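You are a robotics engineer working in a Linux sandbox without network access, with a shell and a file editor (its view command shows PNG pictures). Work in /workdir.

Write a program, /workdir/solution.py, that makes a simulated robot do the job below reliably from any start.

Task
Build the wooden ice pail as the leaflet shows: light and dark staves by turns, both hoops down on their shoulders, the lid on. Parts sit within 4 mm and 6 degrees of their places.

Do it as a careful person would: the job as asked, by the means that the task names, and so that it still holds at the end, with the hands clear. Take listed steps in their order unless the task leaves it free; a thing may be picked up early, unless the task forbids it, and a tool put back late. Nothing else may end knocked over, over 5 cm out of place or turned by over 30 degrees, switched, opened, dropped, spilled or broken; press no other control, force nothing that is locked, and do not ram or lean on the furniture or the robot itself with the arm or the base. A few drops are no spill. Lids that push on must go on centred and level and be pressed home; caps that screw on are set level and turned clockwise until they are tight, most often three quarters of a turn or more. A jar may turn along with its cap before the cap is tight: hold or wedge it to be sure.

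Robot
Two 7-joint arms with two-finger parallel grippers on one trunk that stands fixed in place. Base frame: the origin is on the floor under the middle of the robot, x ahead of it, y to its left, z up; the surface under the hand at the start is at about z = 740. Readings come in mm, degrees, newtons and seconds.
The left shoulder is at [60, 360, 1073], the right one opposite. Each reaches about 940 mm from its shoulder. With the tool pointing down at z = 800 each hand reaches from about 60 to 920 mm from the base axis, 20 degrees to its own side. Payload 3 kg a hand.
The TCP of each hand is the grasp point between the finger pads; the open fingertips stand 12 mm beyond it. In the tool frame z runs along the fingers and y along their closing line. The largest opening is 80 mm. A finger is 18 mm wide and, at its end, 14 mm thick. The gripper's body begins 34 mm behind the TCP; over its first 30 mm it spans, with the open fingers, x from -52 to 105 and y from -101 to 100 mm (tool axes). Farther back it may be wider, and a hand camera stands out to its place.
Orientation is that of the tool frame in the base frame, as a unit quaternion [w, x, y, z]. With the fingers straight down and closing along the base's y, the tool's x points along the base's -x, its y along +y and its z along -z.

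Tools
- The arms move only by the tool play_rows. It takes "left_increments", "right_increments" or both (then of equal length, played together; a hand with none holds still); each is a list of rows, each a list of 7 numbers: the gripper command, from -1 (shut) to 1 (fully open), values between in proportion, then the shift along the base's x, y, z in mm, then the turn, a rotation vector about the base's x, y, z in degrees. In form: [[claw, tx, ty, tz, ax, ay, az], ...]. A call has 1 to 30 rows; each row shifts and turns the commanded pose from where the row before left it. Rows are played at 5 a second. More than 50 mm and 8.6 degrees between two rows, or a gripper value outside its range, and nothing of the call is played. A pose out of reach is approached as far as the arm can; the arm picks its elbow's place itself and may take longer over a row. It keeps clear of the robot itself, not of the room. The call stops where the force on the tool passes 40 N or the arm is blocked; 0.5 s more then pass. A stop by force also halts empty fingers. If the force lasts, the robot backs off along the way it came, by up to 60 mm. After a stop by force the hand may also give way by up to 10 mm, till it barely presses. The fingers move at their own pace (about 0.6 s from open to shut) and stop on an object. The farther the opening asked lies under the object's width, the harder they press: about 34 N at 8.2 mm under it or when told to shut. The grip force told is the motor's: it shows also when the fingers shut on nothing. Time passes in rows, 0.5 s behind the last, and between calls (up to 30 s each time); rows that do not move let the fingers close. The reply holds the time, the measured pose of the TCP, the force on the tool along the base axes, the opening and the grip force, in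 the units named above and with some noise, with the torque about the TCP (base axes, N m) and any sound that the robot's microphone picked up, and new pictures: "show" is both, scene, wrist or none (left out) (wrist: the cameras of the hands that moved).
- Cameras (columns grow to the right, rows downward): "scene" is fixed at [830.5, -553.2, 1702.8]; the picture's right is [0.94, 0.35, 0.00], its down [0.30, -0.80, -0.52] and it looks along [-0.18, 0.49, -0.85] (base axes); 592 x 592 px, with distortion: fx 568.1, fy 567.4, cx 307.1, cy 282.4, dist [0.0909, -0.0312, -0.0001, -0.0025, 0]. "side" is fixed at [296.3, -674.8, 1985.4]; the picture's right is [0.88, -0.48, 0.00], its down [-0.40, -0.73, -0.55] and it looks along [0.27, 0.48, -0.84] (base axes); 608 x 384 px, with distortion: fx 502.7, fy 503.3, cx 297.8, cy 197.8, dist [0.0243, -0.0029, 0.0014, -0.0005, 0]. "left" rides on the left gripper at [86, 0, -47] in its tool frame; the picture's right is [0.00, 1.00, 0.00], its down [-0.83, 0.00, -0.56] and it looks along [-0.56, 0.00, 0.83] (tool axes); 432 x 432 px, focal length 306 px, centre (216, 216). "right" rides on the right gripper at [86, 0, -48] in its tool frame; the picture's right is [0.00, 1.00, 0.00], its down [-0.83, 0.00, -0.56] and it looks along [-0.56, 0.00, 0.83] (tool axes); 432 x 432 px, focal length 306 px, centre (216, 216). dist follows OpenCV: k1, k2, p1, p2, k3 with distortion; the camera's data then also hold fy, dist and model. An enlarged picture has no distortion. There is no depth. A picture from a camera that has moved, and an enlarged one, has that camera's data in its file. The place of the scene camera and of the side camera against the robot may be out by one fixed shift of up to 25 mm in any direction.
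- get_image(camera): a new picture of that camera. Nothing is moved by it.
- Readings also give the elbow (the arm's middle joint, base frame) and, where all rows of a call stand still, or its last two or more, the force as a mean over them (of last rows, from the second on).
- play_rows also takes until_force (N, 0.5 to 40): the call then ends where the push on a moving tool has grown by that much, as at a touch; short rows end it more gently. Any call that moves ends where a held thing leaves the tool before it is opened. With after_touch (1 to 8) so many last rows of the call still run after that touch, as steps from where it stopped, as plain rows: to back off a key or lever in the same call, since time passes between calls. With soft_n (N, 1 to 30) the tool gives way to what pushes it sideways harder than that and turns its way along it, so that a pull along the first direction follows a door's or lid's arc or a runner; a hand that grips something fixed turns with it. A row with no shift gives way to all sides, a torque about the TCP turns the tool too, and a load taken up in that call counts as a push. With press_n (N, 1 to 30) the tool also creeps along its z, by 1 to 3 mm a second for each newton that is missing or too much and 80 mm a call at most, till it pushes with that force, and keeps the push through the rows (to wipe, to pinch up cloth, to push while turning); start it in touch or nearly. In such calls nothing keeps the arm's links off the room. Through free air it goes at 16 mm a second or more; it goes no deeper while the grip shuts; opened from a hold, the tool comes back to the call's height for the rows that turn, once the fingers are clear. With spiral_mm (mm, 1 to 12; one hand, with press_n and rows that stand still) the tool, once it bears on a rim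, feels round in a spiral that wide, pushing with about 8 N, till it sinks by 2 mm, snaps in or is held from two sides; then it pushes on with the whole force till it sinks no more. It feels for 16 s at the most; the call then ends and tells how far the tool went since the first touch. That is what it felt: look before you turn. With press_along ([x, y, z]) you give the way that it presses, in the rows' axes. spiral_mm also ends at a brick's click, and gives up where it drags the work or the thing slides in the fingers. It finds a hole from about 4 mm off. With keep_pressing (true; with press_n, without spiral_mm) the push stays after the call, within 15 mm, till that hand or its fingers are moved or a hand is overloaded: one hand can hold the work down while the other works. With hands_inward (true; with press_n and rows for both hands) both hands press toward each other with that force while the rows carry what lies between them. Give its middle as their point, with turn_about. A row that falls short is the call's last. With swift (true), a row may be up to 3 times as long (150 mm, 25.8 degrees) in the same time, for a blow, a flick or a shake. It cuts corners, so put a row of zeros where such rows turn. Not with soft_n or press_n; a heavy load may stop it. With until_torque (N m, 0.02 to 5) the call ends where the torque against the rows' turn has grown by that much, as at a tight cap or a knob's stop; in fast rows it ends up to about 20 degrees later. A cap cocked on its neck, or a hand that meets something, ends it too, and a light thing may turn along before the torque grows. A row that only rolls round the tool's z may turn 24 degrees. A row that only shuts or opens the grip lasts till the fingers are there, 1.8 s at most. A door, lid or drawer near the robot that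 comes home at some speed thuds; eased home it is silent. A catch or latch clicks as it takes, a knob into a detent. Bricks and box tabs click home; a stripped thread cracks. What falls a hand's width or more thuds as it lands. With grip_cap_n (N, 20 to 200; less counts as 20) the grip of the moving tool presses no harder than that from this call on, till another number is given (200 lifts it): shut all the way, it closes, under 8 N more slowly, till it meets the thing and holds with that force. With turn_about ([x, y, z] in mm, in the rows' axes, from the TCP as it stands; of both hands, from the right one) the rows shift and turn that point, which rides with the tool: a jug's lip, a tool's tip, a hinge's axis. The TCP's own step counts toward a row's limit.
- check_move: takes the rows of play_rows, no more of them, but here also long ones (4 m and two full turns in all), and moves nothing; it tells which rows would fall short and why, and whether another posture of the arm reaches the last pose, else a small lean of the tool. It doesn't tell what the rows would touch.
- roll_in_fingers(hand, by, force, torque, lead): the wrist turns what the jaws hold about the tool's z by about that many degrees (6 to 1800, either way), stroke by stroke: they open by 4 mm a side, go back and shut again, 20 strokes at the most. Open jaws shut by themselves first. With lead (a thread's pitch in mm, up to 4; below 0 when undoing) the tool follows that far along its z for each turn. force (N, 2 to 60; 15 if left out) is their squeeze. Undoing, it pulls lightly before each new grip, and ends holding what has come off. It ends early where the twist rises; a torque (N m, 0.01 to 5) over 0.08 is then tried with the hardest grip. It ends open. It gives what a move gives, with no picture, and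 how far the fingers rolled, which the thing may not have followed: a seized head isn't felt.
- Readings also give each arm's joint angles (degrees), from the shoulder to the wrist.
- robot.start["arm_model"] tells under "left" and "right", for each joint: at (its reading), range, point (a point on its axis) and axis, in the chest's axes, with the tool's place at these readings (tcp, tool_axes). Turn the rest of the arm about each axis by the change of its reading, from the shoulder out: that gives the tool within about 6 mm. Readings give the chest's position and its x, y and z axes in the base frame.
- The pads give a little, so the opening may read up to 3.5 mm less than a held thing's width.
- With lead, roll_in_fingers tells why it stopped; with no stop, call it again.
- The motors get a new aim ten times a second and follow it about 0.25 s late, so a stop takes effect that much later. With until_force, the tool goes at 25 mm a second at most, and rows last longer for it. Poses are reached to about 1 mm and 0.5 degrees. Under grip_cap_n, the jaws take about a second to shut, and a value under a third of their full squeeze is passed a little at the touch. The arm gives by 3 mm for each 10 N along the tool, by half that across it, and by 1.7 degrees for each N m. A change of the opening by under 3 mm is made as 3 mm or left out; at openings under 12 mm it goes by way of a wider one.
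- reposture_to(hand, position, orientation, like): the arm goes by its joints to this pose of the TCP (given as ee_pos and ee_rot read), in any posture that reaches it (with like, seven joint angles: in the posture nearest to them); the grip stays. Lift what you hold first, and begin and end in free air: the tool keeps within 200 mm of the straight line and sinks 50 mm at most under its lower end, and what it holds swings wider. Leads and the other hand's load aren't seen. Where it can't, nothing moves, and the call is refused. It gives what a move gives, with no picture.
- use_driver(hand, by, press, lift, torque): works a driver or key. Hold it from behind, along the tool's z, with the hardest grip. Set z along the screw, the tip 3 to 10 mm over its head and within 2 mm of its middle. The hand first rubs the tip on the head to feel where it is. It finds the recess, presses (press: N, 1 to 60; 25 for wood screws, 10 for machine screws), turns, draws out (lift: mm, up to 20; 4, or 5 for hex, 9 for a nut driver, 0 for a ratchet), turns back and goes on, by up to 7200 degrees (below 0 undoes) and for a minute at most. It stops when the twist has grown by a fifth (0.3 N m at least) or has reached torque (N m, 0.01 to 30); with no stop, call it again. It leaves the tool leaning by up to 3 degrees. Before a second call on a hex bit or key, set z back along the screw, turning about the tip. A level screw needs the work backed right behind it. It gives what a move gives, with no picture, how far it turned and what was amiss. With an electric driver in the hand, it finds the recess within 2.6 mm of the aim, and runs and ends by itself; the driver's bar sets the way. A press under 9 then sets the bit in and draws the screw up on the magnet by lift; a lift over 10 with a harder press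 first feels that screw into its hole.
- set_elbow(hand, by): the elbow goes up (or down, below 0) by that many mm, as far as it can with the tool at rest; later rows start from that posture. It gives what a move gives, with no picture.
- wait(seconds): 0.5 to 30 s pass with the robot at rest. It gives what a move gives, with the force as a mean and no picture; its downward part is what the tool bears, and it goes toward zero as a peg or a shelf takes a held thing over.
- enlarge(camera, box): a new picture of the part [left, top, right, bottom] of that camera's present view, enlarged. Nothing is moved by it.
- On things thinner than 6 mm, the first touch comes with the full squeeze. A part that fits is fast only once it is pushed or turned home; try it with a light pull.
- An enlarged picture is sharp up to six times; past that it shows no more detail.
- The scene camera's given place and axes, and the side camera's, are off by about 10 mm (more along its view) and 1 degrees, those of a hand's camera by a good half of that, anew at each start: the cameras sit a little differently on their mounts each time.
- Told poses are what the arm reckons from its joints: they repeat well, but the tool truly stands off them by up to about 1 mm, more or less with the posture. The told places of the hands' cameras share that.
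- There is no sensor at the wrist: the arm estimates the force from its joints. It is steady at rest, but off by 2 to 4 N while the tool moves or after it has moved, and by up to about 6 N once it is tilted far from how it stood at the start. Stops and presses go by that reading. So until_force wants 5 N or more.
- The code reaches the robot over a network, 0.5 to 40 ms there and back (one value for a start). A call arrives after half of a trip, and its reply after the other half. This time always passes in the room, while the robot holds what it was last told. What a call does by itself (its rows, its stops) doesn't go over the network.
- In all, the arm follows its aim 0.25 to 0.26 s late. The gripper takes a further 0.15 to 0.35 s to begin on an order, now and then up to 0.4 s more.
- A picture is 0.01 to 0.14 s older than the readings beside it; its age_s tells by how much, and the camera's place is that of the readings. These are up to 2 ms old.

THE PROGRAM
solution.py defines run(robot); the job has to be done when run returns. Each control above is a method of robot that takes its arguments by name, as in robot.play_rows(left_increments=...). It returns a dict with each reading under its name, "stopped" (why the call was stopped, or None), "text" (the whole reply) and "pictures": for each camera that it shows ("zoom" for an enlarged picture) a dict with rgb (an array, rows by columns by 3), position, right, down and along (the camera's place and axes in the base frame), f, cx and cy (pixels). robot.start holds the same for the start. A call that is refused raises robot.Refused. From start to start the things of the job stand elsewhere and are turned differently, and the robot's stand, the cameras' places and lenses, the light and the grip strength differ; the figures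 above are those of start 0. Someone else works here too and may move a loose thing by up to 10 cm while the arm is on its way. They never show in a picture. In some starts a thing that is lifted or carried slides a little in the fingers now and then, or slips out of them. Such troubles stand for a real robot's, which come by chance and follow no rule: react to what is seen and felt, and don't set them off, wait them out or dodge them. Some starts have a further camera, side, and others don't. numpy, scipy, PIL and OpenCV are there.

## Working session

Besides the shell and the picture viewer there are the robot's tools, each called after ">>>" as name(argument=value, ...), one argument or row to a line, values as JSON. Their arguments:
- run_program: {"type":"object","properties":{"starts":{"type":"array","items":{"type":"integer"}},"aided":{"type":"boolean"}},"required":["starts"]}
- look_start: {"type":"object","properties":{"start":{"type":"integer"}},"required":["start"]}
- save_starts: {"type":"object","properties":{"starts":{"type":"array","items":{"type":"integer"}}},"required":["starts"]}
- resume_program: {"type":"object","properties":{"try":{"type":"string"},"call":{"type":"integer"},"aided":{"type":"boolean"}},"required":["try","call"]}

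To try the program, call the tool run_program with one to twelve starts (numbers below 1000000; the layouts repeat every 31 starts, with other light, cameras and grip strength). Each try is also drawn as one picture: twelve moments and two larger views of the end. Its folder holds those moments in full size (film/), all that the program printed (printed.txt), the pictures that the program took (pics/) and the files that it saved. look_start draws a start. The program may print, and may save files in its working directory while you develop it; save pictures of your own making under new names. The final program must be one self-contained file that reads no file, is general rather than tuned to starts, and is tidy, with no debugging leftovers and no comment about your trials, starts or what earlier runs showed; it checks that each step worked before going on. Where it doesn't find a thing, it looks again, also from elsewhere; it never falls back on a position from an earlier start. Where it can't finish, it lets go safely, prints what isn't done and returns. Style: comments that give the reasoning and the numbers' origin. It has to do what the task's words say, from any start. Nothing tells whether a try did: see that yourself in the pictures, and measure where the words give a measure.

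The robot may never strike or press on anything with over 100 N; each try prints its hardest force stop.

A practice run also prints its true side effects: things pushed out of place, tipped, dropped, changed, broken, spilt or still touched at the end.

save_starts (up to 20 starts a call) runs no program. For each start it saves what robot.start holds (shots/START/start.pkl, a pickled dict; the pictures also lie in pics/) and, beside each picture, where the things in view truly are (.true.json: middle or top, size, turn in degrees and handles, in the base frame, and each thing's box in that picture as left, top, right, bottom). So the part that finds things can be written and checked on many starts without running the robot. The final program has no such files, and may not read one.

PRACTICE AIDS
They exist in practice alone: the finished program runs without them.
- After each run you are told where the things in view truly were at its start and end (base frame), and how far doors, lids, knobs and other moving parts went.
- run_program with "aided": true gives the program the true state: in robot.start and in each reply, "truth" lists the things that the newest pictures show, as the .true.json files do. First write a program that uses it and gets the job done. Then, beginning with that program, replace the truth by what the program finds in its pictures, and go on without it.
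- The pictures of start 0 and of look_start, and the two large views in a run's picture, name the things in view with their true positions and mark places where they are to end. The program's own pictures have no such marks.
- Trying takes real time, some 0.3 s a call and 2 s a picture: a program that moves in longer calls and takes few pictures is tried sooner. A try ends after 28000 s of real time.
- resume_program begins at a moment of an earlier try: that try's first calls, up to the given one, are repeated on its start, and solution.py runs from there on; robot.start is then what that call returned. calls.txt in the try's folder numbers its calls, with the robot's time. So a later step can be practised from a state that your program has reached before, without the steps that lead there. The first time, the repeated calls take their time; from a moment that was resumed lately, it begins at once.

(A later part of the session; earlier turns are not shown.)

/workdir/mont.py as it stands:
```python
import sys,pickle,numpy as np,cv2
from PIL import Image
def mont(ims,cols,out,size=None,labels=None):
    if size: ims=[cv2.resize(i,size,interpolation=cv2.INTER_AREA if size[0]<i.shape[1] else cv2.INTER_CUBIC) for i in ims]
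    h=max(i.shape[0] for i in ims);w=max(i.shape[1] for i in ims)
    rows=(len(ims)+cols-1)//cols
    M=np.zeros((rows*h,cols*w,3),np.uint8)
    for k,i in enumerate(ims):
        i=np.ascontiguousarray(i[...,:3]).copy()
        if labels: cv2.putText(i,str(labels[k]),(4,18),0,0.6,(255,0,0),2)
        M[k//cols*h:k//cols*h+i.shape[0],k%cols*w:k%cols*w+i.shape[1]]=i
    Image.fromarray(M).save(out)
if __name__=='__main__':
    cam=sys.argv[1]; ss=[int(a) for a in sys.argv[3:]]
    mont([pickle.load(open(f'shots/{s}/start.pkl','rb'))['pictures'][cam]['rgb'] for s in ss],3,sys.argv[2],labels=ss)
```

View /workdir/v/m1.png

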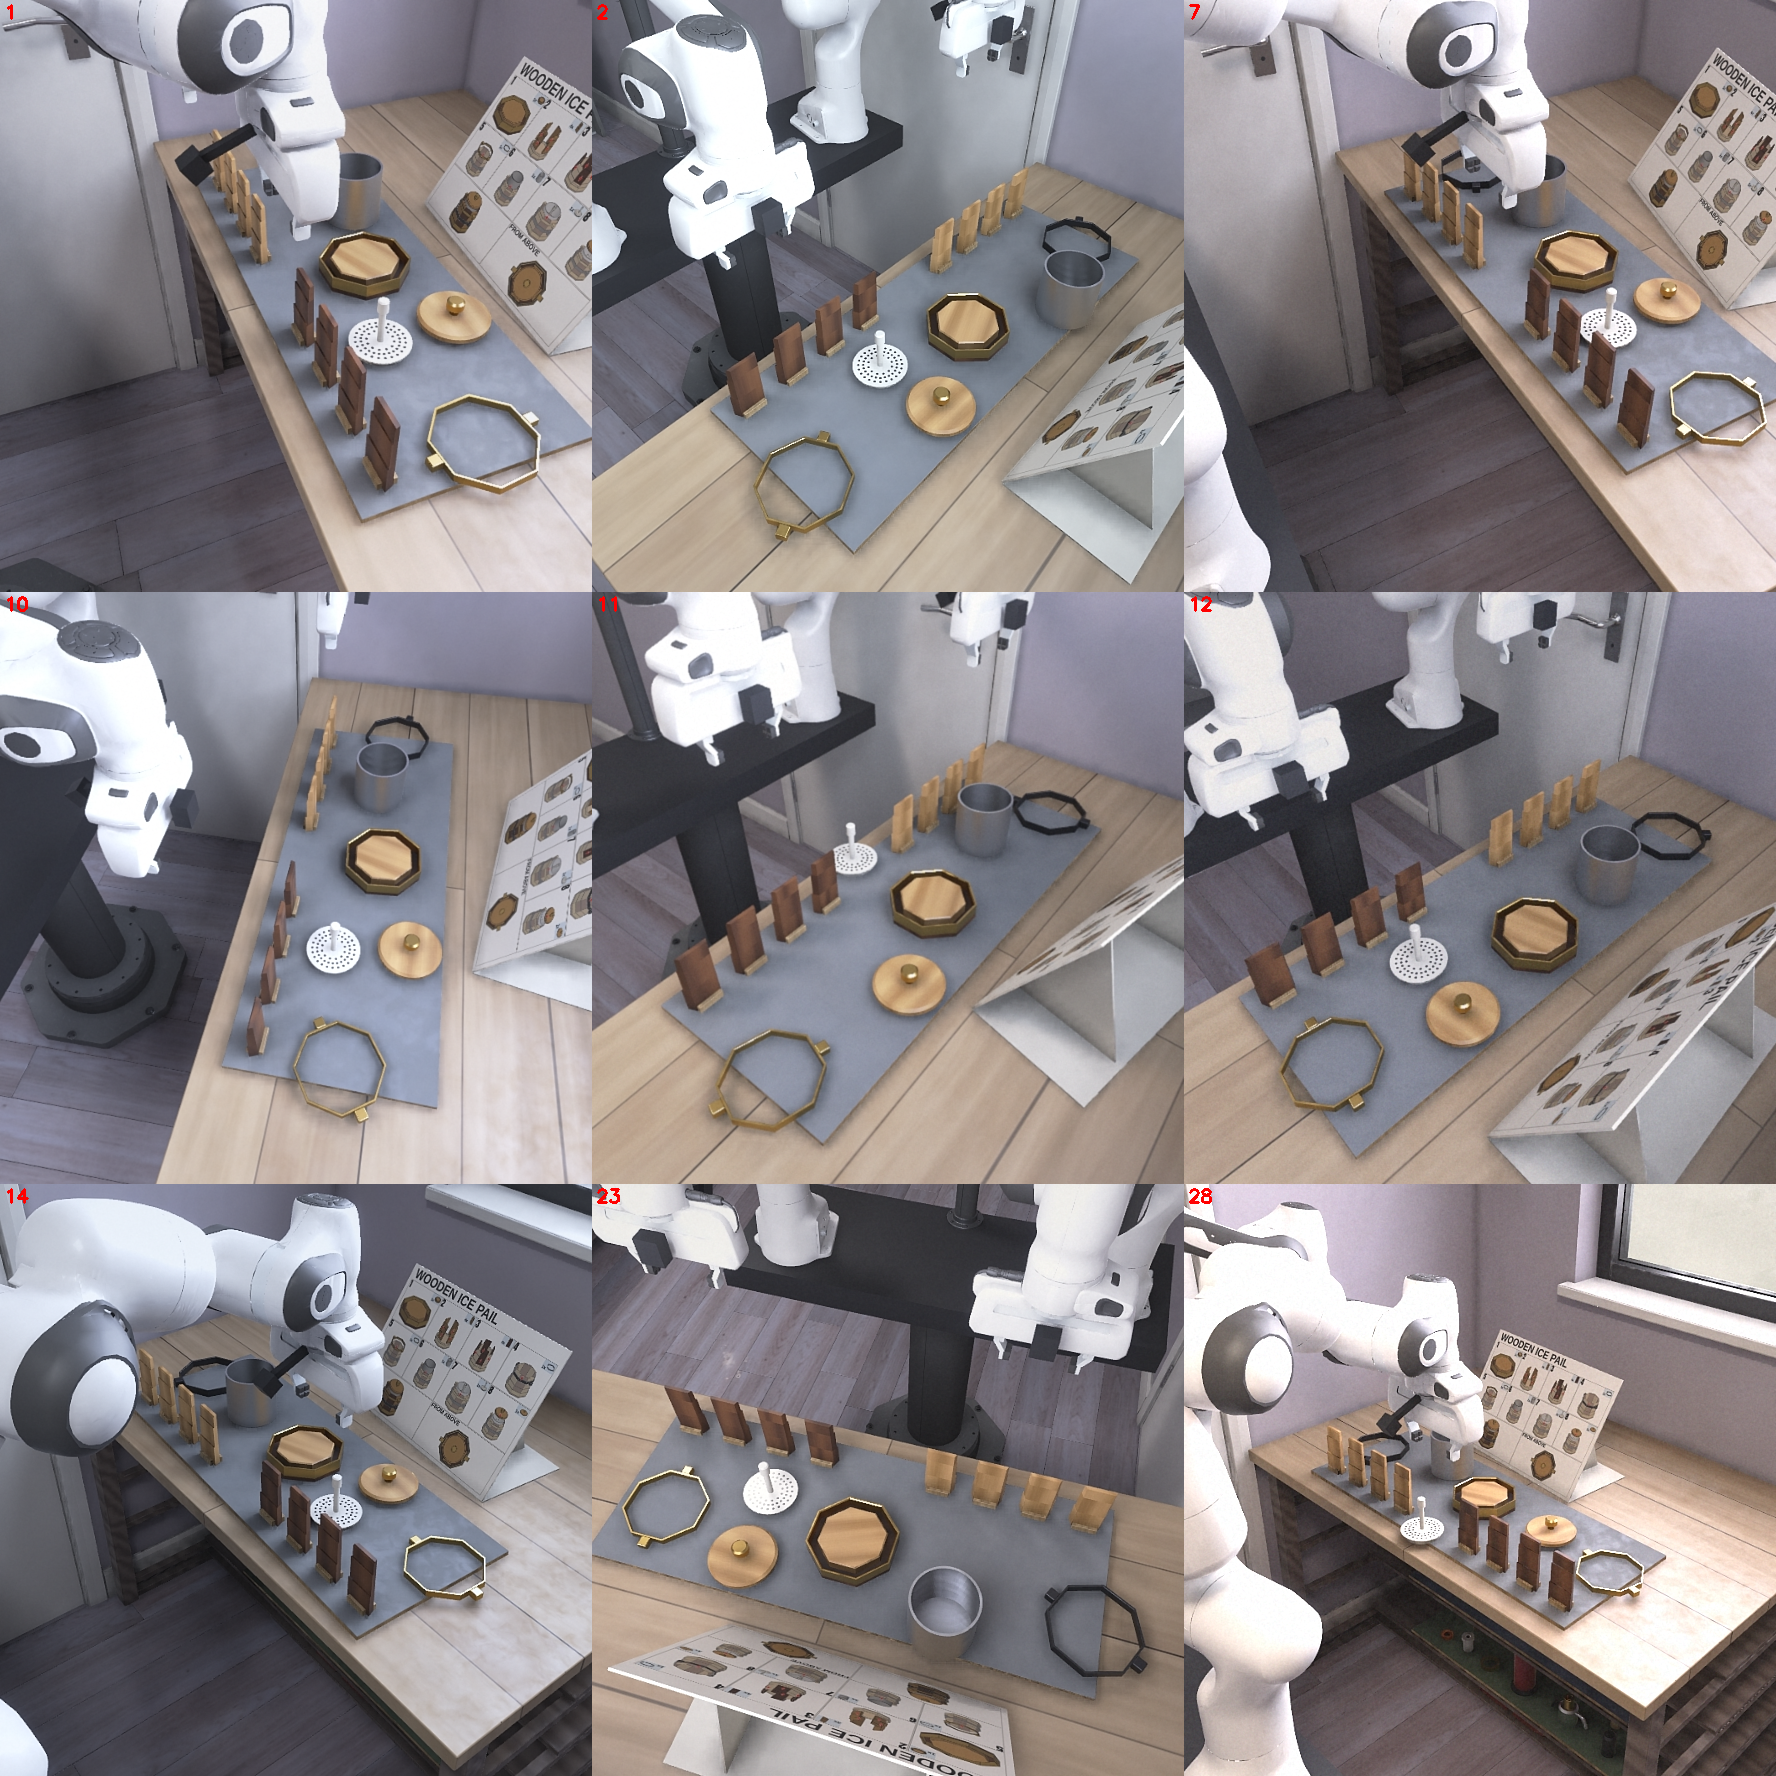

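```bash
cd /workdir; cat > solution.py <<'E'
import numpy as np, pickle
from scipy.spatial.transform import Rotation as Ro
from PIL import Image
def q2R(q): return Ro.from_quat([q[1],q[2],q[3],q[0]]).as_matrix()
DOWN=np.diag([-1.,1,-1])
def Rz(a): return Ro.from_euler('z',a,degrees=True).as_matrix()
def Ry(a): return Ro.from_euler('y',a,degrees=True).as_matrix()
class B:
    def __init__(s,r): s.r=r; s.s=r.start; s.n=0
    def move(s,h,p,R,claw=1):
        p0=np.array(s.s[h+'_ee_pos']);R0=q2R(s.s[h+'_ee_rot'])
        d=np.array(p)-p0; rv=Ro.from_matrix(R@R0.T).as_rotvec(degrees=True)
        n=int(max(1,np.ceil(np.linalg.norm(d)/40),np.ceil(np.linalg.norm(rv)/8)))
        rows=[[claw,*(d/n),*(rv/n)]]*n
        for i in range(0,n,30):
            s.s=s.r.play_rows(**{h+'_increments':[list(map(float,x)) for x in rows[i:i+30]]})
        print(h,p,s.s[h+'_ee_pos'],s.s['stopped'],s.s['time'])
    def pic(s,cam,name,box=None):
        o=s.r.enlarge(camera=cam,box=box) if box else s.r.get_image(camera=cam)
        p=o['pictures']['zoom' if box else cam]
        Image.fromarray(p['rgb']).save(name+'.png'); pickle.dump(p,open(name+'.pkl','wb'))
        print(name,p['rgb'].shape,{k:v for k,v in p.items() if k!='rgb'})
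        return o
def run(robot):
    b=B(robot)
    print([m for m in dir(robot) if not m.startswith('_')])
    b.move('right',[780,-28,1050],Ry(-25)@DOWN)
    print(b.s['text'])
    o=b.pic('right','leaf')
    print(o['text'])
    b.pic('right','leafz',[60,100,372,412])
    b.pic('right','leafz1',[60,100,216,256])
    b.pic('right','leafz2',[216,100,372,256])
    b.pic('right','leafz3',[60,220,216,376])
    b.pic('right','leafz4',[216,220,372,376])
    b.move('right',[720,-28,920],DOWN)
    b.pic('right','foot')
    b.pic('right','footz',[108,80,324,296])
    b.move('right',[650,-28,1000],DOWN)
    b.move('right',[520,-133,1000],DOWN)
    b.move('right',[520,-133,900],DOWN)
    b.pic('right','stave')
    b.pic('right','stavez',[108,108,324,324])
E
```

```text
(no output)
```

>>> run_program(
  starts=[0],
)

```text
start 0: the program ran to its end; ended at 8 s after 15 calls; force stops 0; side effects: none; picture: runs/003_start0/film.png
truly, at the start (base frame, mm): pail foot middle [770.0, -28.0, 764.0], turned -90.0 degrees; light stave middle [625.0, 77.0, 804.0], turned -90.0 degrees; dark stave middle [624.0, -133.0, 804.0], turned -90.0 degrees; light stave middle [625.0, 160.0, 804.0], turned -90.0 degrees; dark stave middle [624.0, -216.0, 804.0], turned -90.0 degrees; light stave middle [625.0, 243.0, 804.0], turned -90.0 degrees; dark stave middle [624.0, -299.0, 804.0], turned -90.0 degrees; light stave middle [625.0, 326.0, 804.0], turned -90.0 degrees; dark stave middle [624.0, -382.0, 804.0], turned -90.0 degrees; black hoop middle [794.0, 369.0, 757.0], turned 37.0 degrees; brass hoop middle [754.0, -393.0, 755.0], turned 165.0 degrees; steel liner middle [779.0, 141.0, 801.0], turned 82.0 degrees; drain plate middle [718.0, -193.0,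 793.0], turned -90.0 degrees; pail lid middle [836.0, -210.0, 770.0], turned -177.0 degrees; door lever middle [389.0, 622.0, 1021.0], turned to -0.0 degrees (shut 0.0, open 40.0); grey work board middle [740.0, -28.0, 750.0], turned -90.0 degrees
truly, at the end (base frame, mm): pail foot middle [770.0, -28.0, 764.0], turned -90.0 degrees; light stave middle [625.0, 77.0, 804.0], turned -90.0 degrees; dark stave middle [624.0, -133.0, 804.0], turned -90.0 degrees; light stave middle [625.0, 160.0, 804.0], turned -90.0 degrees; dark stave middle [624.0, -216.0, 804.0], turned -90.0 degrees; light stave middle [625.0, 243.0, 804.0], turned -90.0 degrees; dark stave middle [624.0, -299.0, 804.0], turned -90.0 degrees; light stave middle [625.0, 326.0, 804.0], turned -90.0 degrees; dark stave middle [624.0, -382.0, 804.0], turned -90.0 degrees; black hoop middle [794.0, 369.0, 757.0], turned 37.0 degrees; brass hoop middle [754.0, -393.0, 755.0], turned 165.0 degrees; steel liner middle [779.0, 141.0, 801.0], turned 82.0 degrees; drain plate middle [718.0, -193.0, 793.0], turned -90.0 degrees; pail lid middle [836.0, -210.0, 770.0], turned -177.0 degrees; grey work board middle [740.0, -28.0, 750.0], turned -90.0 degrees; door lever middle [389.0, 622.0, 1021.0], turned to -0.0 degrees (shut 0.0, open 40.0)
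truly, parts that move: door lever turns from 0 (shut) to 40 (open) degrees: -0 at the start, -0 to -0 on the way, -0 at the end
.029}
taken
leafz (432, 432, 3) {'position': array([ 682.5,  -27.8, 1056.9]), 'right': array([-0.0037,  1.    , -0.0024]), 'down': array([0.5156, 0.0039, 0.8569]), 'along': array([ 0.8569,  0.0019, -0.5156]), 'f': 423.5, 'cx': 216.0, 'cy': 160.6, 'age_s': 0.036}
leafz1 (432, 432, 3) {'position': array([ 682.3,  -28.2, 1056.5]), 'right': array([-0.0038,  1.    , -0.0022]), 'down': array([0.5149, 0.0039, 0.8573]), 'along': array([ 0.8573,  0.0021, -0.5149]), 'f': 847.0, 'cx': 432.0, 'cy': 321.2, 'age_s': 0.042}
leafz2 (432, 432, 3) {'position': array([ 682.4,  -28.1, 1056.5]), 'right': array([-0.004 ,  1.    , -0.0021]), 'down': array([0.5143, 0.0038, 0.8576]), 'along': array([ 0.8576,  0.0023, -0.5144]), 'f': 847.0, 'cx': 0.0, 'cy': 321.2, 'age_s': 0.038}
leafz3 (432, 432, 3) {'position': array([ 682.4,  -28.3, 1056.6]), 'right': array([-0.0039,  1.    , -0.0019]), 'down': array([0.5141, 0.0036, 0.8578]), 'along': array([ 0.8578,  0.0024, -0.5141]), 'f': 847.0, 'cx': 432.0, 'cy': -11.1, 'age_s': 0.045}
leafz4 (432, 432, 3) {'position': array([ 682.4,  -28.3, 1056.6]), 'right': array([-0.0039,  1.    , -0.0019]), 'down': array([0.514 , 0.0036, 0.8578]), 'along': array([ 0.8578,  0.0024, -0.514 ]), 'f': 847.0, 'cx': 0.0, 'cy': -11.1, 'age_s': 0.031}
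right [720, -28, 920] [720.2, -26.9, 920.9] None 4.2
foot (432, 432, 3) {'position': array([634.4, -26.8, 967.9]), 'right': array([0.0044, 1.    , 0.0049]), 'down': array([ 0.8241, -0.0064,  0.5664]), 'along': array([ 0.5666,  0.0015, -0.8241]), 'f': 305.8, 'cx': 216.0, 'cy': 216.0, 'age_s': 0.034}
footz (432, 432, 3) {'position': array([634.5, -27.2, 967.4]), 'right': array([0.0044, 1.    , 0.0043]), 'down': array([ 0.8244, -0.006 ,  0.566 ]), 'along': array([ 0.5661,  0.0011, -0.8244]), 'f': 611.7, 'cx': 216.0, 'cy': 272.0, 'age_s': 0.04}
right [650, -28, 1000] [650.0, -28.8, 999.1] None 5.7
right [520, -133, 1000] [520.0, -132.5, 999.6] None 7.2
right [520, -133, 900] [519.9, -132.9, 900.7] None 8.2
stave (432, 432, 3) {'position': array([ 434.6, -132.6,  948.9]), 'right': array([ 0.0011,  1.    , -0.0028]), 'down': array([8.295e-01, 6.000e-04, 5.586e-01]), 'along': array([ 0.5586, -0.0029, -0.8295]), 'f': 305.8, 'cx': 216.0, 'cy': 216.0, 'age_s': 0.023}
stavez (432, 432, 3) {'position': array([ 434.8, -132.5,  948.7]), 'right': array([ 0.001 ,  1.    , -0.0027]), 'down': array([8.297e-01, 7.000e-04, 5.583e-01]), 'along': array([ 0.5583, -0.0028, -0.8297]), 'f': 611.7, 'cx': 216.0, 'cy': 216.0, 'age_s': 0.043}
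```

```bash
cd /workdir; ls runs/003_start0 runs/003_start0/*/; head -c 2500 runs/003_start0/printed.txt; cat runs/003_start0/calls.txt | cut -c1-200; cd runs/003_start0; python3 -c "
import sys; sys.path.insert(0,'/workdir')
from mont import *
import glob
ns=['leaf','leafz','foot','footz','stave','stavez']
f=lambda n:np.array(Image.open(glob.glob('**/'+n+'.png',recursive=True)[0]))
mont([f(n) for n in ns],3,'/workdir/v/a.png',size=(600,600))
mont([f('leafz%d'%n) for n in (1,2,3,4)],2,'/workdir/v/b.png',size=(700,700))
"
```

```text
runs/003_start0:
calls.txt
film
film.png
foot.pkl
foot.png
footz.pkl
footz.png
leaf.pkl
leaf.png
leafz.pkl
leafz.png
leafz1.pkl
leafz1.png
leafz2.pkl
leafz2.png
leafz3.pkl
leafz3.png
leafz4.pkl
leafz4.png
pics
printed.txt
solution.py
stave.pkl
stave.png
stavez.pkl
stavez.png

runs/003_start0/film/:
00_0s.png
01_0s.png
02_0s.png
03_6s.png
04_6s.png
05_6s.png
06_6s.png
07_6s.png
08_6s.png
09_8s.png
10_8s.png
11_8s.png

runs/003_start0/pics/:
000_left.json
000_left.png
000_right.json
000_right.png
000_scene.json
000_scene.png
000_side.json
000_side.png
002_right.json
002_right.png
003_zoom.json
003_zoom.png
004_zoom.json
004_zoom.png
005_zoom.json
005_zoom.png
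006_zoom.json
006_zoom.png
007_zoom.json
007_zoom.png
009_right.json
009_right.png
010_zoom.json
010_zoom.png
015_right.json
015_right.png
016_zoom.json
016_zoom.png
['Refused', 'start']
right [780, -28, 1050] [779.6, -28.9, 1050.1] None 2.1
time: 2.1
left_ee_pos: [487.4, 241.1, 1033.6]
left_ee_rot: [0.0, 0.001, 1.0, 0.0]
left_contact_force: [-1.0, 1.6, 0.5]
left_wrist_torque: [-0.18, 0.0, 0.24]
left_grip_width: 80.0
left_finger_force: 0.1
left_joint angles: [7.3, -15.4, 8.0, 141.3, 2.7, 54.0, 13.4]
left_elbow: [53.9, 348.9, 1399.0]
right_ee_pos: [779.6, -28.9, 1050.1]
right_ee_rot: [0.214, -0.001, 0.977, -0.001]
right_contact_force: [0.4, 1.0, -0.7]
right_wrist_torque: [0.14, 0.08, -0.34]
right_grip_width: 80.0
right_finger_force: 0.1
right_joint angles: [22.6, 35.1, 4.9, 78.3, -19.1, 45.9, 36.9]
right_elbow: [287.2, -258.0, 1283.9]
right joints allow a turn about the tool's z of: [110.0, -260.0]
chest position: [-0.2, -0.1, 1073.0]
chest axes: [[1.0, 0.0001, 0.0001], [-0.0001, 1.0, 0.0002], [-0.0001, -0.0002, 1.0]]
leaf (432, 432, 3) {'position': array([ 682.3,  -29. , 1057.6]), 'right': array([-0.0018,  1.    , -0.0029]), 'down': array([0.5167, 0.0034, 0.8562]), 'along': array([ 0.8562, -0.    , -0.5167]), 'f': 305.8, 'cx': 216.0, 'cy': 216.0, 'age_s': 0.029}
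taken
leafz (432, 432, 3) {'position': array([ 682.5,  -27.8, 1056.9]), 'right': array([-0.0037,  1.    , -0.0024]), 'down': array([0.5156, 0.0039, 0.8569]), 'along': array([ 0.8569,  0.0019, -0.5156]), 'f': 423.5, 'cx': 216.0, 'cy': 160.6, 'age_s': 0.036}
leafz1 (432, 432, 3) {'position': array([ 682.3,  -28.2, 1056.5]), 'right': array([-0.0038,  1.    , -0.0022]), 'down': array([0.5149, 0.0039, 0.8573]), 'along': array([ 0.8573,  0.0021, -0.5149]), 'f': 847.0, 'cx': 432.0, 'cy': 321.2, 'age_s': 0.042}
leafz2 (432, 432, 3) {'position': array([ 682.4,  -28.1, 1056.5]), 'right': array([-0.004 ,  1.    , -0.0021]), 'down': array([0.5143, 0.0038, 0.8576]), 'along': array([ 0.8576,  0.0023, -0.5144]), 'f': 847.0, 'cx': 0.0, 'cy': 321.2, 'age_s': 0.038}
leafz3 (432, 432, 3) {'position': array([ 682.4,  -28.3, 1056.6]), 'right': array([-0.0039,  1.    , -0.0019]), 'down': array([0.5141, 0.0036, 0.8578]), 'along': array([ 0.8578,  0.0024, -0.5141]), 'f': 847.0, 'cx': 432.0, 'cy': -11.1, 'age_s': 0.045}
leafz4 (432, 432, 3) {'position': array([ 682.4,  -28.3, 1056.6]), 'right': array([-0.0039,  1.    , -0.0019]), 'down': array([0.514 , 0.0036, 0.8578]), 'along': array([ 0.8578,  0.0024, -0.514 ]), 'f': 847.0, 'cx': 0.0, 'cy': -11.1, 'age_s': 0.031}
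right [720, -28, 920] [720.2, -26.9, 920.9] None 4.2
foot (432, 432, 3) {'position': array([634.4, -26.8, 967.9]), 'right'1 2.1 s play_rows
2 2.1 s get_image
3 2.3 s enlarge
4 2.4 s enlarge
5 2.6 s enlarge
6 2.7 s enlarge
7 2.8 s enlarge
8 4.2 s play_rows
9 4.3 s get_image
10 4.4 s enlarge
11 5.7 s play_rows
12 7.2 s play_rows
13 8.2 s play_rows
14 8.3 s get_image
15 8.4 s enlarge
```

View /workdir/v/a.png

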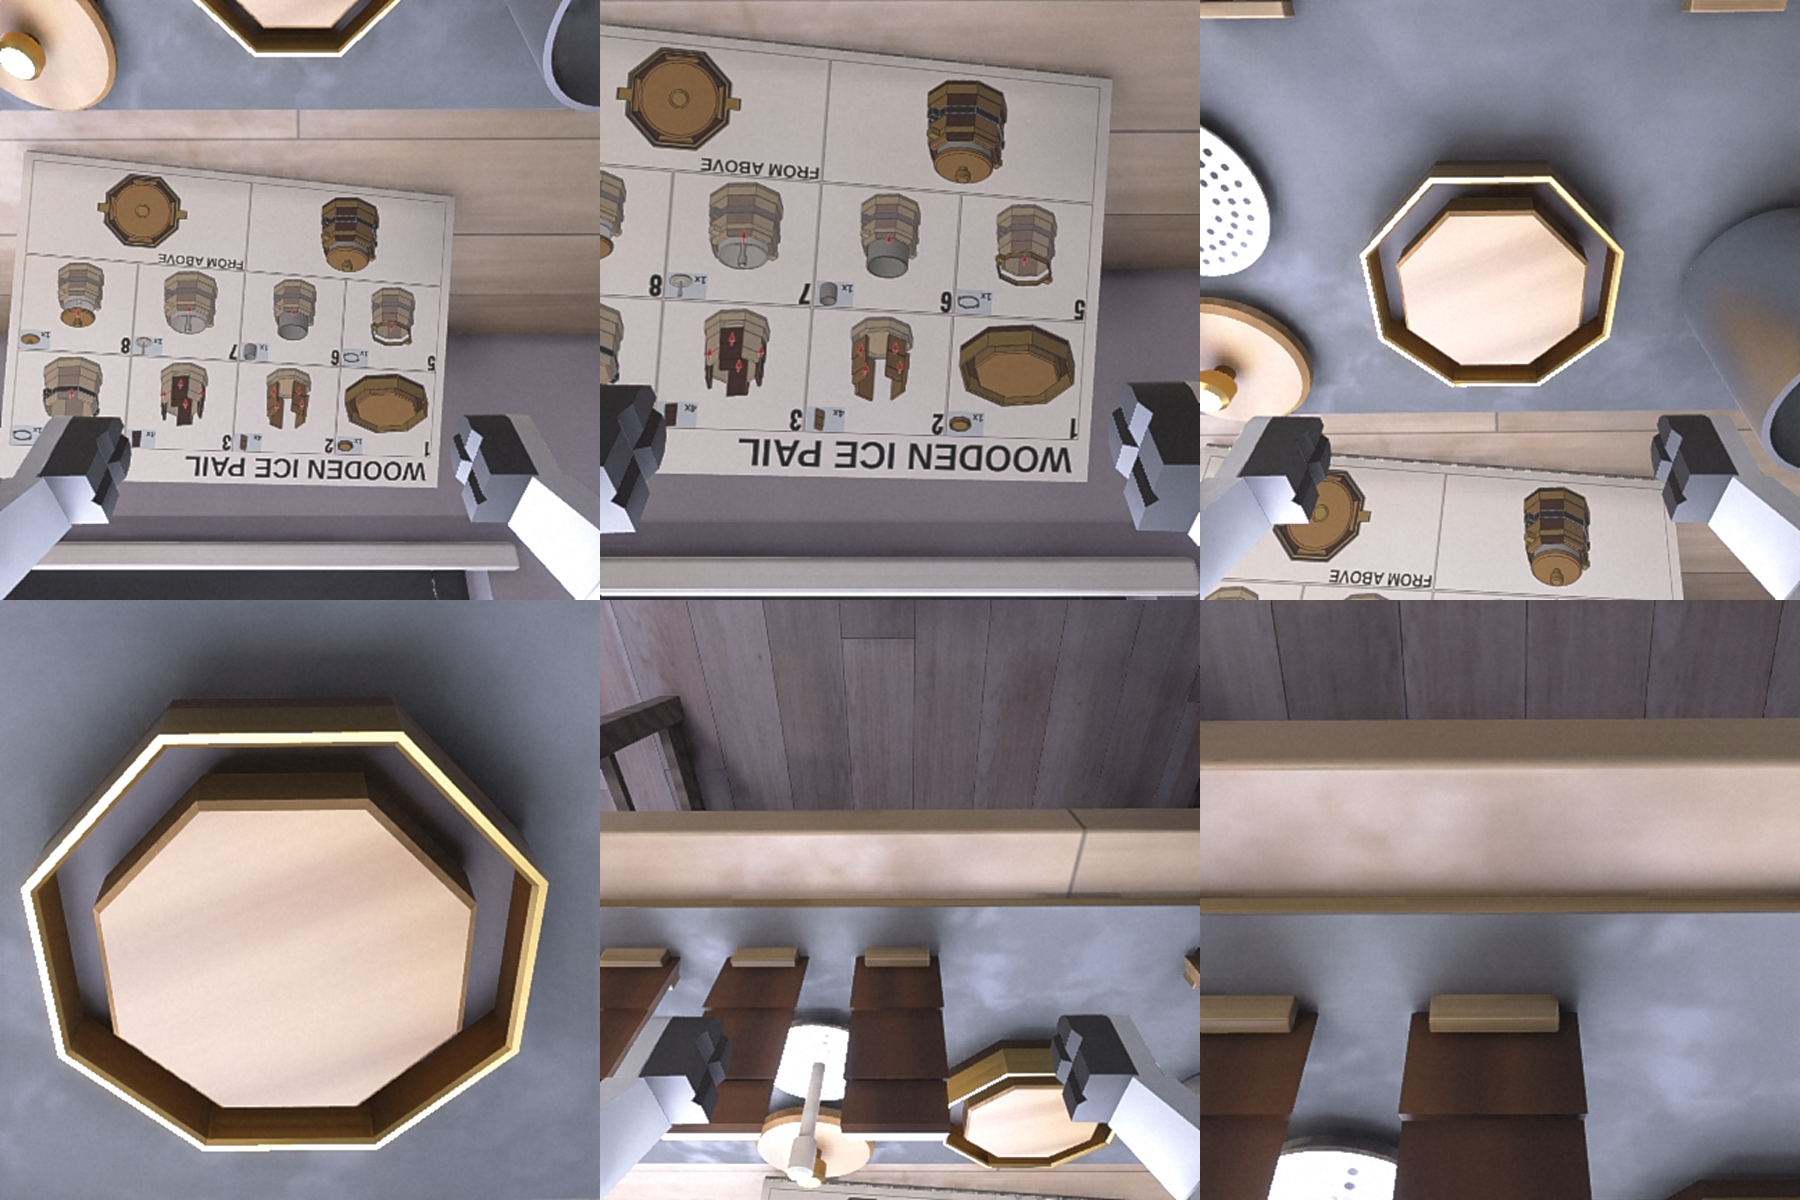

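```bash
cd /workdir; python3 - <<'E'
s=open('solution.py').read()
i=s.index('def run(robot)')
s=s[:i]+'''def proj(p,X):
    d=np.array(X,float)-p['position']; z=d@p['along']
    return p['cx']+p['f']*(d@p['right'])/z, p['cy']+p['f']*(d@p['down'])/z
def zoom(b,cam,name,X,half):
    p=b.r.get_image(camera=cam)['pictures'][cam]
    u,v=proj(p,X); z=(np.array(X)-p['position'])@p['along']; h=max(36,half*p['f']/z)
    u=np.clip(u,h,432-h);v=np.clip(v,h,432-h)
    b.pic(cam,name,[int(u-h),int(v-h),int(u-h)+int(2*h),int(v-h)+int(2*h)])
def run(robot):
    b=B(robot)
    b.move('right',[780,-60,1090],Ry(-25)@DOWN)
    robot.wait(seconds=1)
    b.pic('right','leaf')
    b.move('right',[780,-28,1050],Ry(-25)@DOWN)
    robot.wait(seconds=1)
    for n,(u,v,h) in dict(p1=(278,290,42),p2=(205,287,40),p3=(132,283,40),p5=(282,228,40),p6=(210,222,40),p7=(137,218,40),p8=(55,212,40),fin=(252,168,40),top=(102,152,42)).items():
        b.pic('right',n,[u-h,v-h,u+h,v+h])
    b.move('right',[780,-160,1050],Ry(-25)@DOWN)
    robot.wait(seconds=1)
    b.pic('right','leaf2')
    b.pic('right','p4',[120,235,210,325])
    b.move('right',[700,-193,950],DOWN)
    zoom(b,'right','drain',[718,-193,790],70)
    zoom(b,'right','lid',[836,-210,770],70)
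    b.move('right',[700,-393,950],DOWN)
    zoom(b,'right','brass',[754,-393,755],90)
    b.move('right',[624,-480,950],Rz(90)@DOWN)
    zoom(b,'right','stave_side',[624,-382,804],70)
    b.move('right',[624,-560,830],Rz(90)@Ry(-40)@DOWN)
    zoom(b,'right','stave_side2',[624,-382,804],70)
    zoom(b,'right','stave_side3',[624,-382,850],20)
    zoom(b,'right','stave_side4',[624,-382,755],20)
    zoom(b,'right','drain2',[718,-193,790],60)
    zoom(b,'right','lid2',[836,-210,770],60)
    b.move('right',[624,-480,950],Rz(90)@DOWN)
    b.move('left',[700,369,950],DOWN)
    zoom(b,'left','black',[794,369,755],90)
    b.move('left',[730,141,980],DOWN)
    zoom(b,'left','liner',[779,141,800],80)
    b.move('left',[690,160,930],DOWN)
    zoom(b,'left','stave_top',[625,160,830],60)
    b.move('left',[720,160,950],Ry(20)@DOWN)
    zoom(b,'left','stave_top2',[625,160,830],60)
'''
open('solution.py','w').write(s)
E
cat > show.py <<'E'
import sys,glob
from mont import *
run=sys.argv[1]; out=sys.argv[2]; cols=int(sys.argv[3]); sz=int(sys.argv[4]); rot=int(sys.argv[5])
ims=[np.array(Image.open(f'{run}/{n}.png').convert('RGB')) for n in sys.argv[6:]]
if rot: ims=[i[::-1,::-1] for i in ims]
mont(ims,cols,out,size=(sz,sz),labels=sys.argv[6:])
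E
```

```text
(no output)
```

>>> run_program(
  starts=[0],
)

```text
start 0: the program ran to its end; ended at 29 s after 53 calls; force stops 0; side effects: none; picture: runs/004_start0/film.png
truly, at the start (base frame, mm): pail foot middle [770.0, -28.0, 764.0], turned -90.0 degrees; light stave middle [625.0, 77.0, 804.0], turned -90.0 degrees; dark stave middle [624.0, -133.0, 804.0], turned -90.0 degrees; light stave middle [625.0, 160.0, 804.0], turned -90.0 degrees; dark stave middle [624.0, -216.0, 804.0], turned -90.0 degrees; light stave middle [625.0, 243.0, 804.0], turned -90.0 degrees; dark stave middle [624.0, -299.0, 804.0], turned -90.0 degrees; light stave middle [625.0, 326.0, 804.0], turned -90.0 degrees; dark stave middle [624.0, -382.0, 804.0], turned -90.0 degrees; black hoop middle [794.0, 369.0, 757.0], turned 37.0 degrees; brass hoop middle [754.0, -393.0, 755.0], turned 165.0 degrees; steel liner middle [779.0, 141.0, 801.0], turned 82.0 degrees; drain plate middle [718.0, -193.0, 793.0], turned -90.0 degrees; pail lid middle [836.0, -210.0, 770.0], turned -177.0 degrees; door lever middle [389.0, 622.0, 1021.0], turned to -0.0 degrees (shut 0.0, open 40.0); grey work board middle [740.0, -28.0, 750.0], turned -90.0 degrees
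truly, at the end (base frame, mm): pail foot middle [770.0, -28.0, 764.0], turned -90.0 degrees; light stave middle [625.0, 77.0, 804.0], turned -90.0 degrees; dark stave middle [624.0, -133.0, 804.0], turned -90.0 degrees; light stave middle [625.0, 160.0, 804.0], turned -90.0 degrees; dark stave middle [624.0, -216.0, 804.0], turned -90.0 degrees; light stave middle [625.0, 243.0, 804.0], turned -90.0 degrees; dark stave middle [624.0, -299.0, 804.0], turned -90.0 degrees; light stave middle [625.0, 326.0, 804.0], turned -90.0 degrees; dark stave middle [624.0, -382.0, 804.0], turned -90.0 degrees; black hoop middle [794.0, 369.0, 757.0], turned 37.0 degrees; brass hoop middle [754.0, -393.0, 755.0], turned 165.0 degrees; steel liner middle [779.0, 141.0, 801.0], turned 82.0 degrees; drain plate middle [718.0, -193.0, 793.0], turned -90.0 degrees; pail lid middle [836.0, -210.0, 770.0], turned -177.0 degrees; grey work board middle [740.0, -28.0, 750.0], turned -90.0 degrees; ice pail leaflet middle [1069.0, -88.0, 873.0], turned -98.0 degrees
truly, parts that move: door lever turns from 0 (shut) to 40 (open) degrees: -0 at the start, -0 to -0 on the way, -0 at the end
,  0.2655,  0.9642]), 'along': array([-0.0055,  0.9641, -0.2655]), 'f': 820.7, 'cx': 220.0, 'cy': 13.4, 'age_s': 0.038}
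stave_side3 (432, 432, 3) {'position': array([ 623.9, -656.6,  810.2]), 'right': array([-1.0e+00, -4.1e-03,  6.0e-04]), 'down': array([-5.000e-04,  2.664e-01,  9.639e-01]), 'along': array([-0.0041,  0.9638, -0.2664]), 'f': 1835.1, 'cx': 228.0, 'cy': -588.0, 'age_s': 0.018}
stave_side4 (432, 432, 3) {'position': array([ 623.9, -656.3,  810.5]), 'right': array([-1.0e+00, -3.9e-03,  2.0e-04]), 'down': array([-8.000e-04,  2.671e-01,  9.637e-01]), 'along': array([-0.0038,  0.9637, -0.2671]), 'f': 1835.1, 'cx': 228.0, 'cy': 90.0, 'age_s': 0.021}
drain2 (432, 432, 3) {'position': array([ 624. , -656.1,  810.5]), 'right': array([-1.e+00, -4.e-03,  4.e-04]), 'down': array([-7.000e-04,  2.674e-01,  9.636e-01]), 'along': array([-0.0039,  0.9636, -0.2674]), 'f': 1631.2, 'cx': 565.3, 'cy': -154.7, 'age_s': 0.034}
lid2 (432, 432, 3) {'position': array([ 624. , -656.2,  810.6]), 'right': array([-1.e+00, -4.e-03,  3.e-04]), 'down': array([-8.000e-04,  2.677e-01,  9.635e-01]), 'along': array([-0.0039,  0.9635, -0.2677]), 'f': 1591.9, 'cx': 994.1, 'cy': -72.9, 'age_s': 0.037}
right [624, -480, 950] [624.1, -480.3, 950.3] None 23.1
left [700, 369, 950] [700.2, 369.0, 950.2] None 25.0
black (432, 432, 3) {'position': array([614.4, 368.8, 998. ]), 'right': array([ 0.0015,  1.    , -0.0013]), 'down': array([ 8.285e-01, -5.000e-04,  5.600e-01]), 'along': array([ 0.56  , -0.0019, -0.8285]), 'f': 726.0, 'cx': 216.0, 'cy': 187.5, 'age_s': 0.032}
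left [730, 141, 980] [729.7, 140.6, 979.5] None 26.8
liner (432, 432, 3) {'position': array([ 644. ,  140.3, 1027.5]), 'right': array([2.0e-04, 1.0e+00, 2.5e-03]), 'down': array([ 0.8278, -0.0016,  0.5609]), 'along': array([ 0.5609,  0.0019, -0.8278]), 'f': 714.2, 'cx': 217.2, 'cy': 261.5, 'age_s': 0.041}
left [690, 160, 930] [690.5, 160.0, 930.5] None 27.9
stave_top (432, 432, 3) {'position': array([603.8, 159.6, 977.1]), 'right': array([7.0e-04, 1.0e+00, 2.1e-03]), 'down': array([ 0.8213, -0.0019,  0.5705]), 'along': array([ 0.5705,  0.0013, -0.8213]), 'f': 478.7, 'cx': 216.0, 'cy': 338.1, 'age_s': 0.041}
left [720, 160, 950] [719.3, 159.1, 950.4] None 29.2
stave_top2 (432, 432, 3) {'position': array([ 655.1,  159.3, 1024.4]), 'right': array([ 8.0e-04,  1.0e+00, -4.6e-03]), 'down': array([9.704e-01, 3.000e-04, 2.415e-01]), 'along': array([ 0.2415, -0.0046, -0.9704]), 'f': 654.1, 'cx': 211.7, 'cy': 461.9, 'age_s': 0.041}
```

```bash
cd /workdir; R=runs/004_start0; python3 show.py $R v/a.png 4 432 1 p1 p2 p3 p4 p5 p6 p7 p8 fin top leaf leaf2;  python3 show.py $R v/b.png 4 432 1 drain lid brass stave_side stave_side2 stave_side3 stave_side4 drain2 lid2 black liner stave_top stave_top2
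```

```text
(no output)
```

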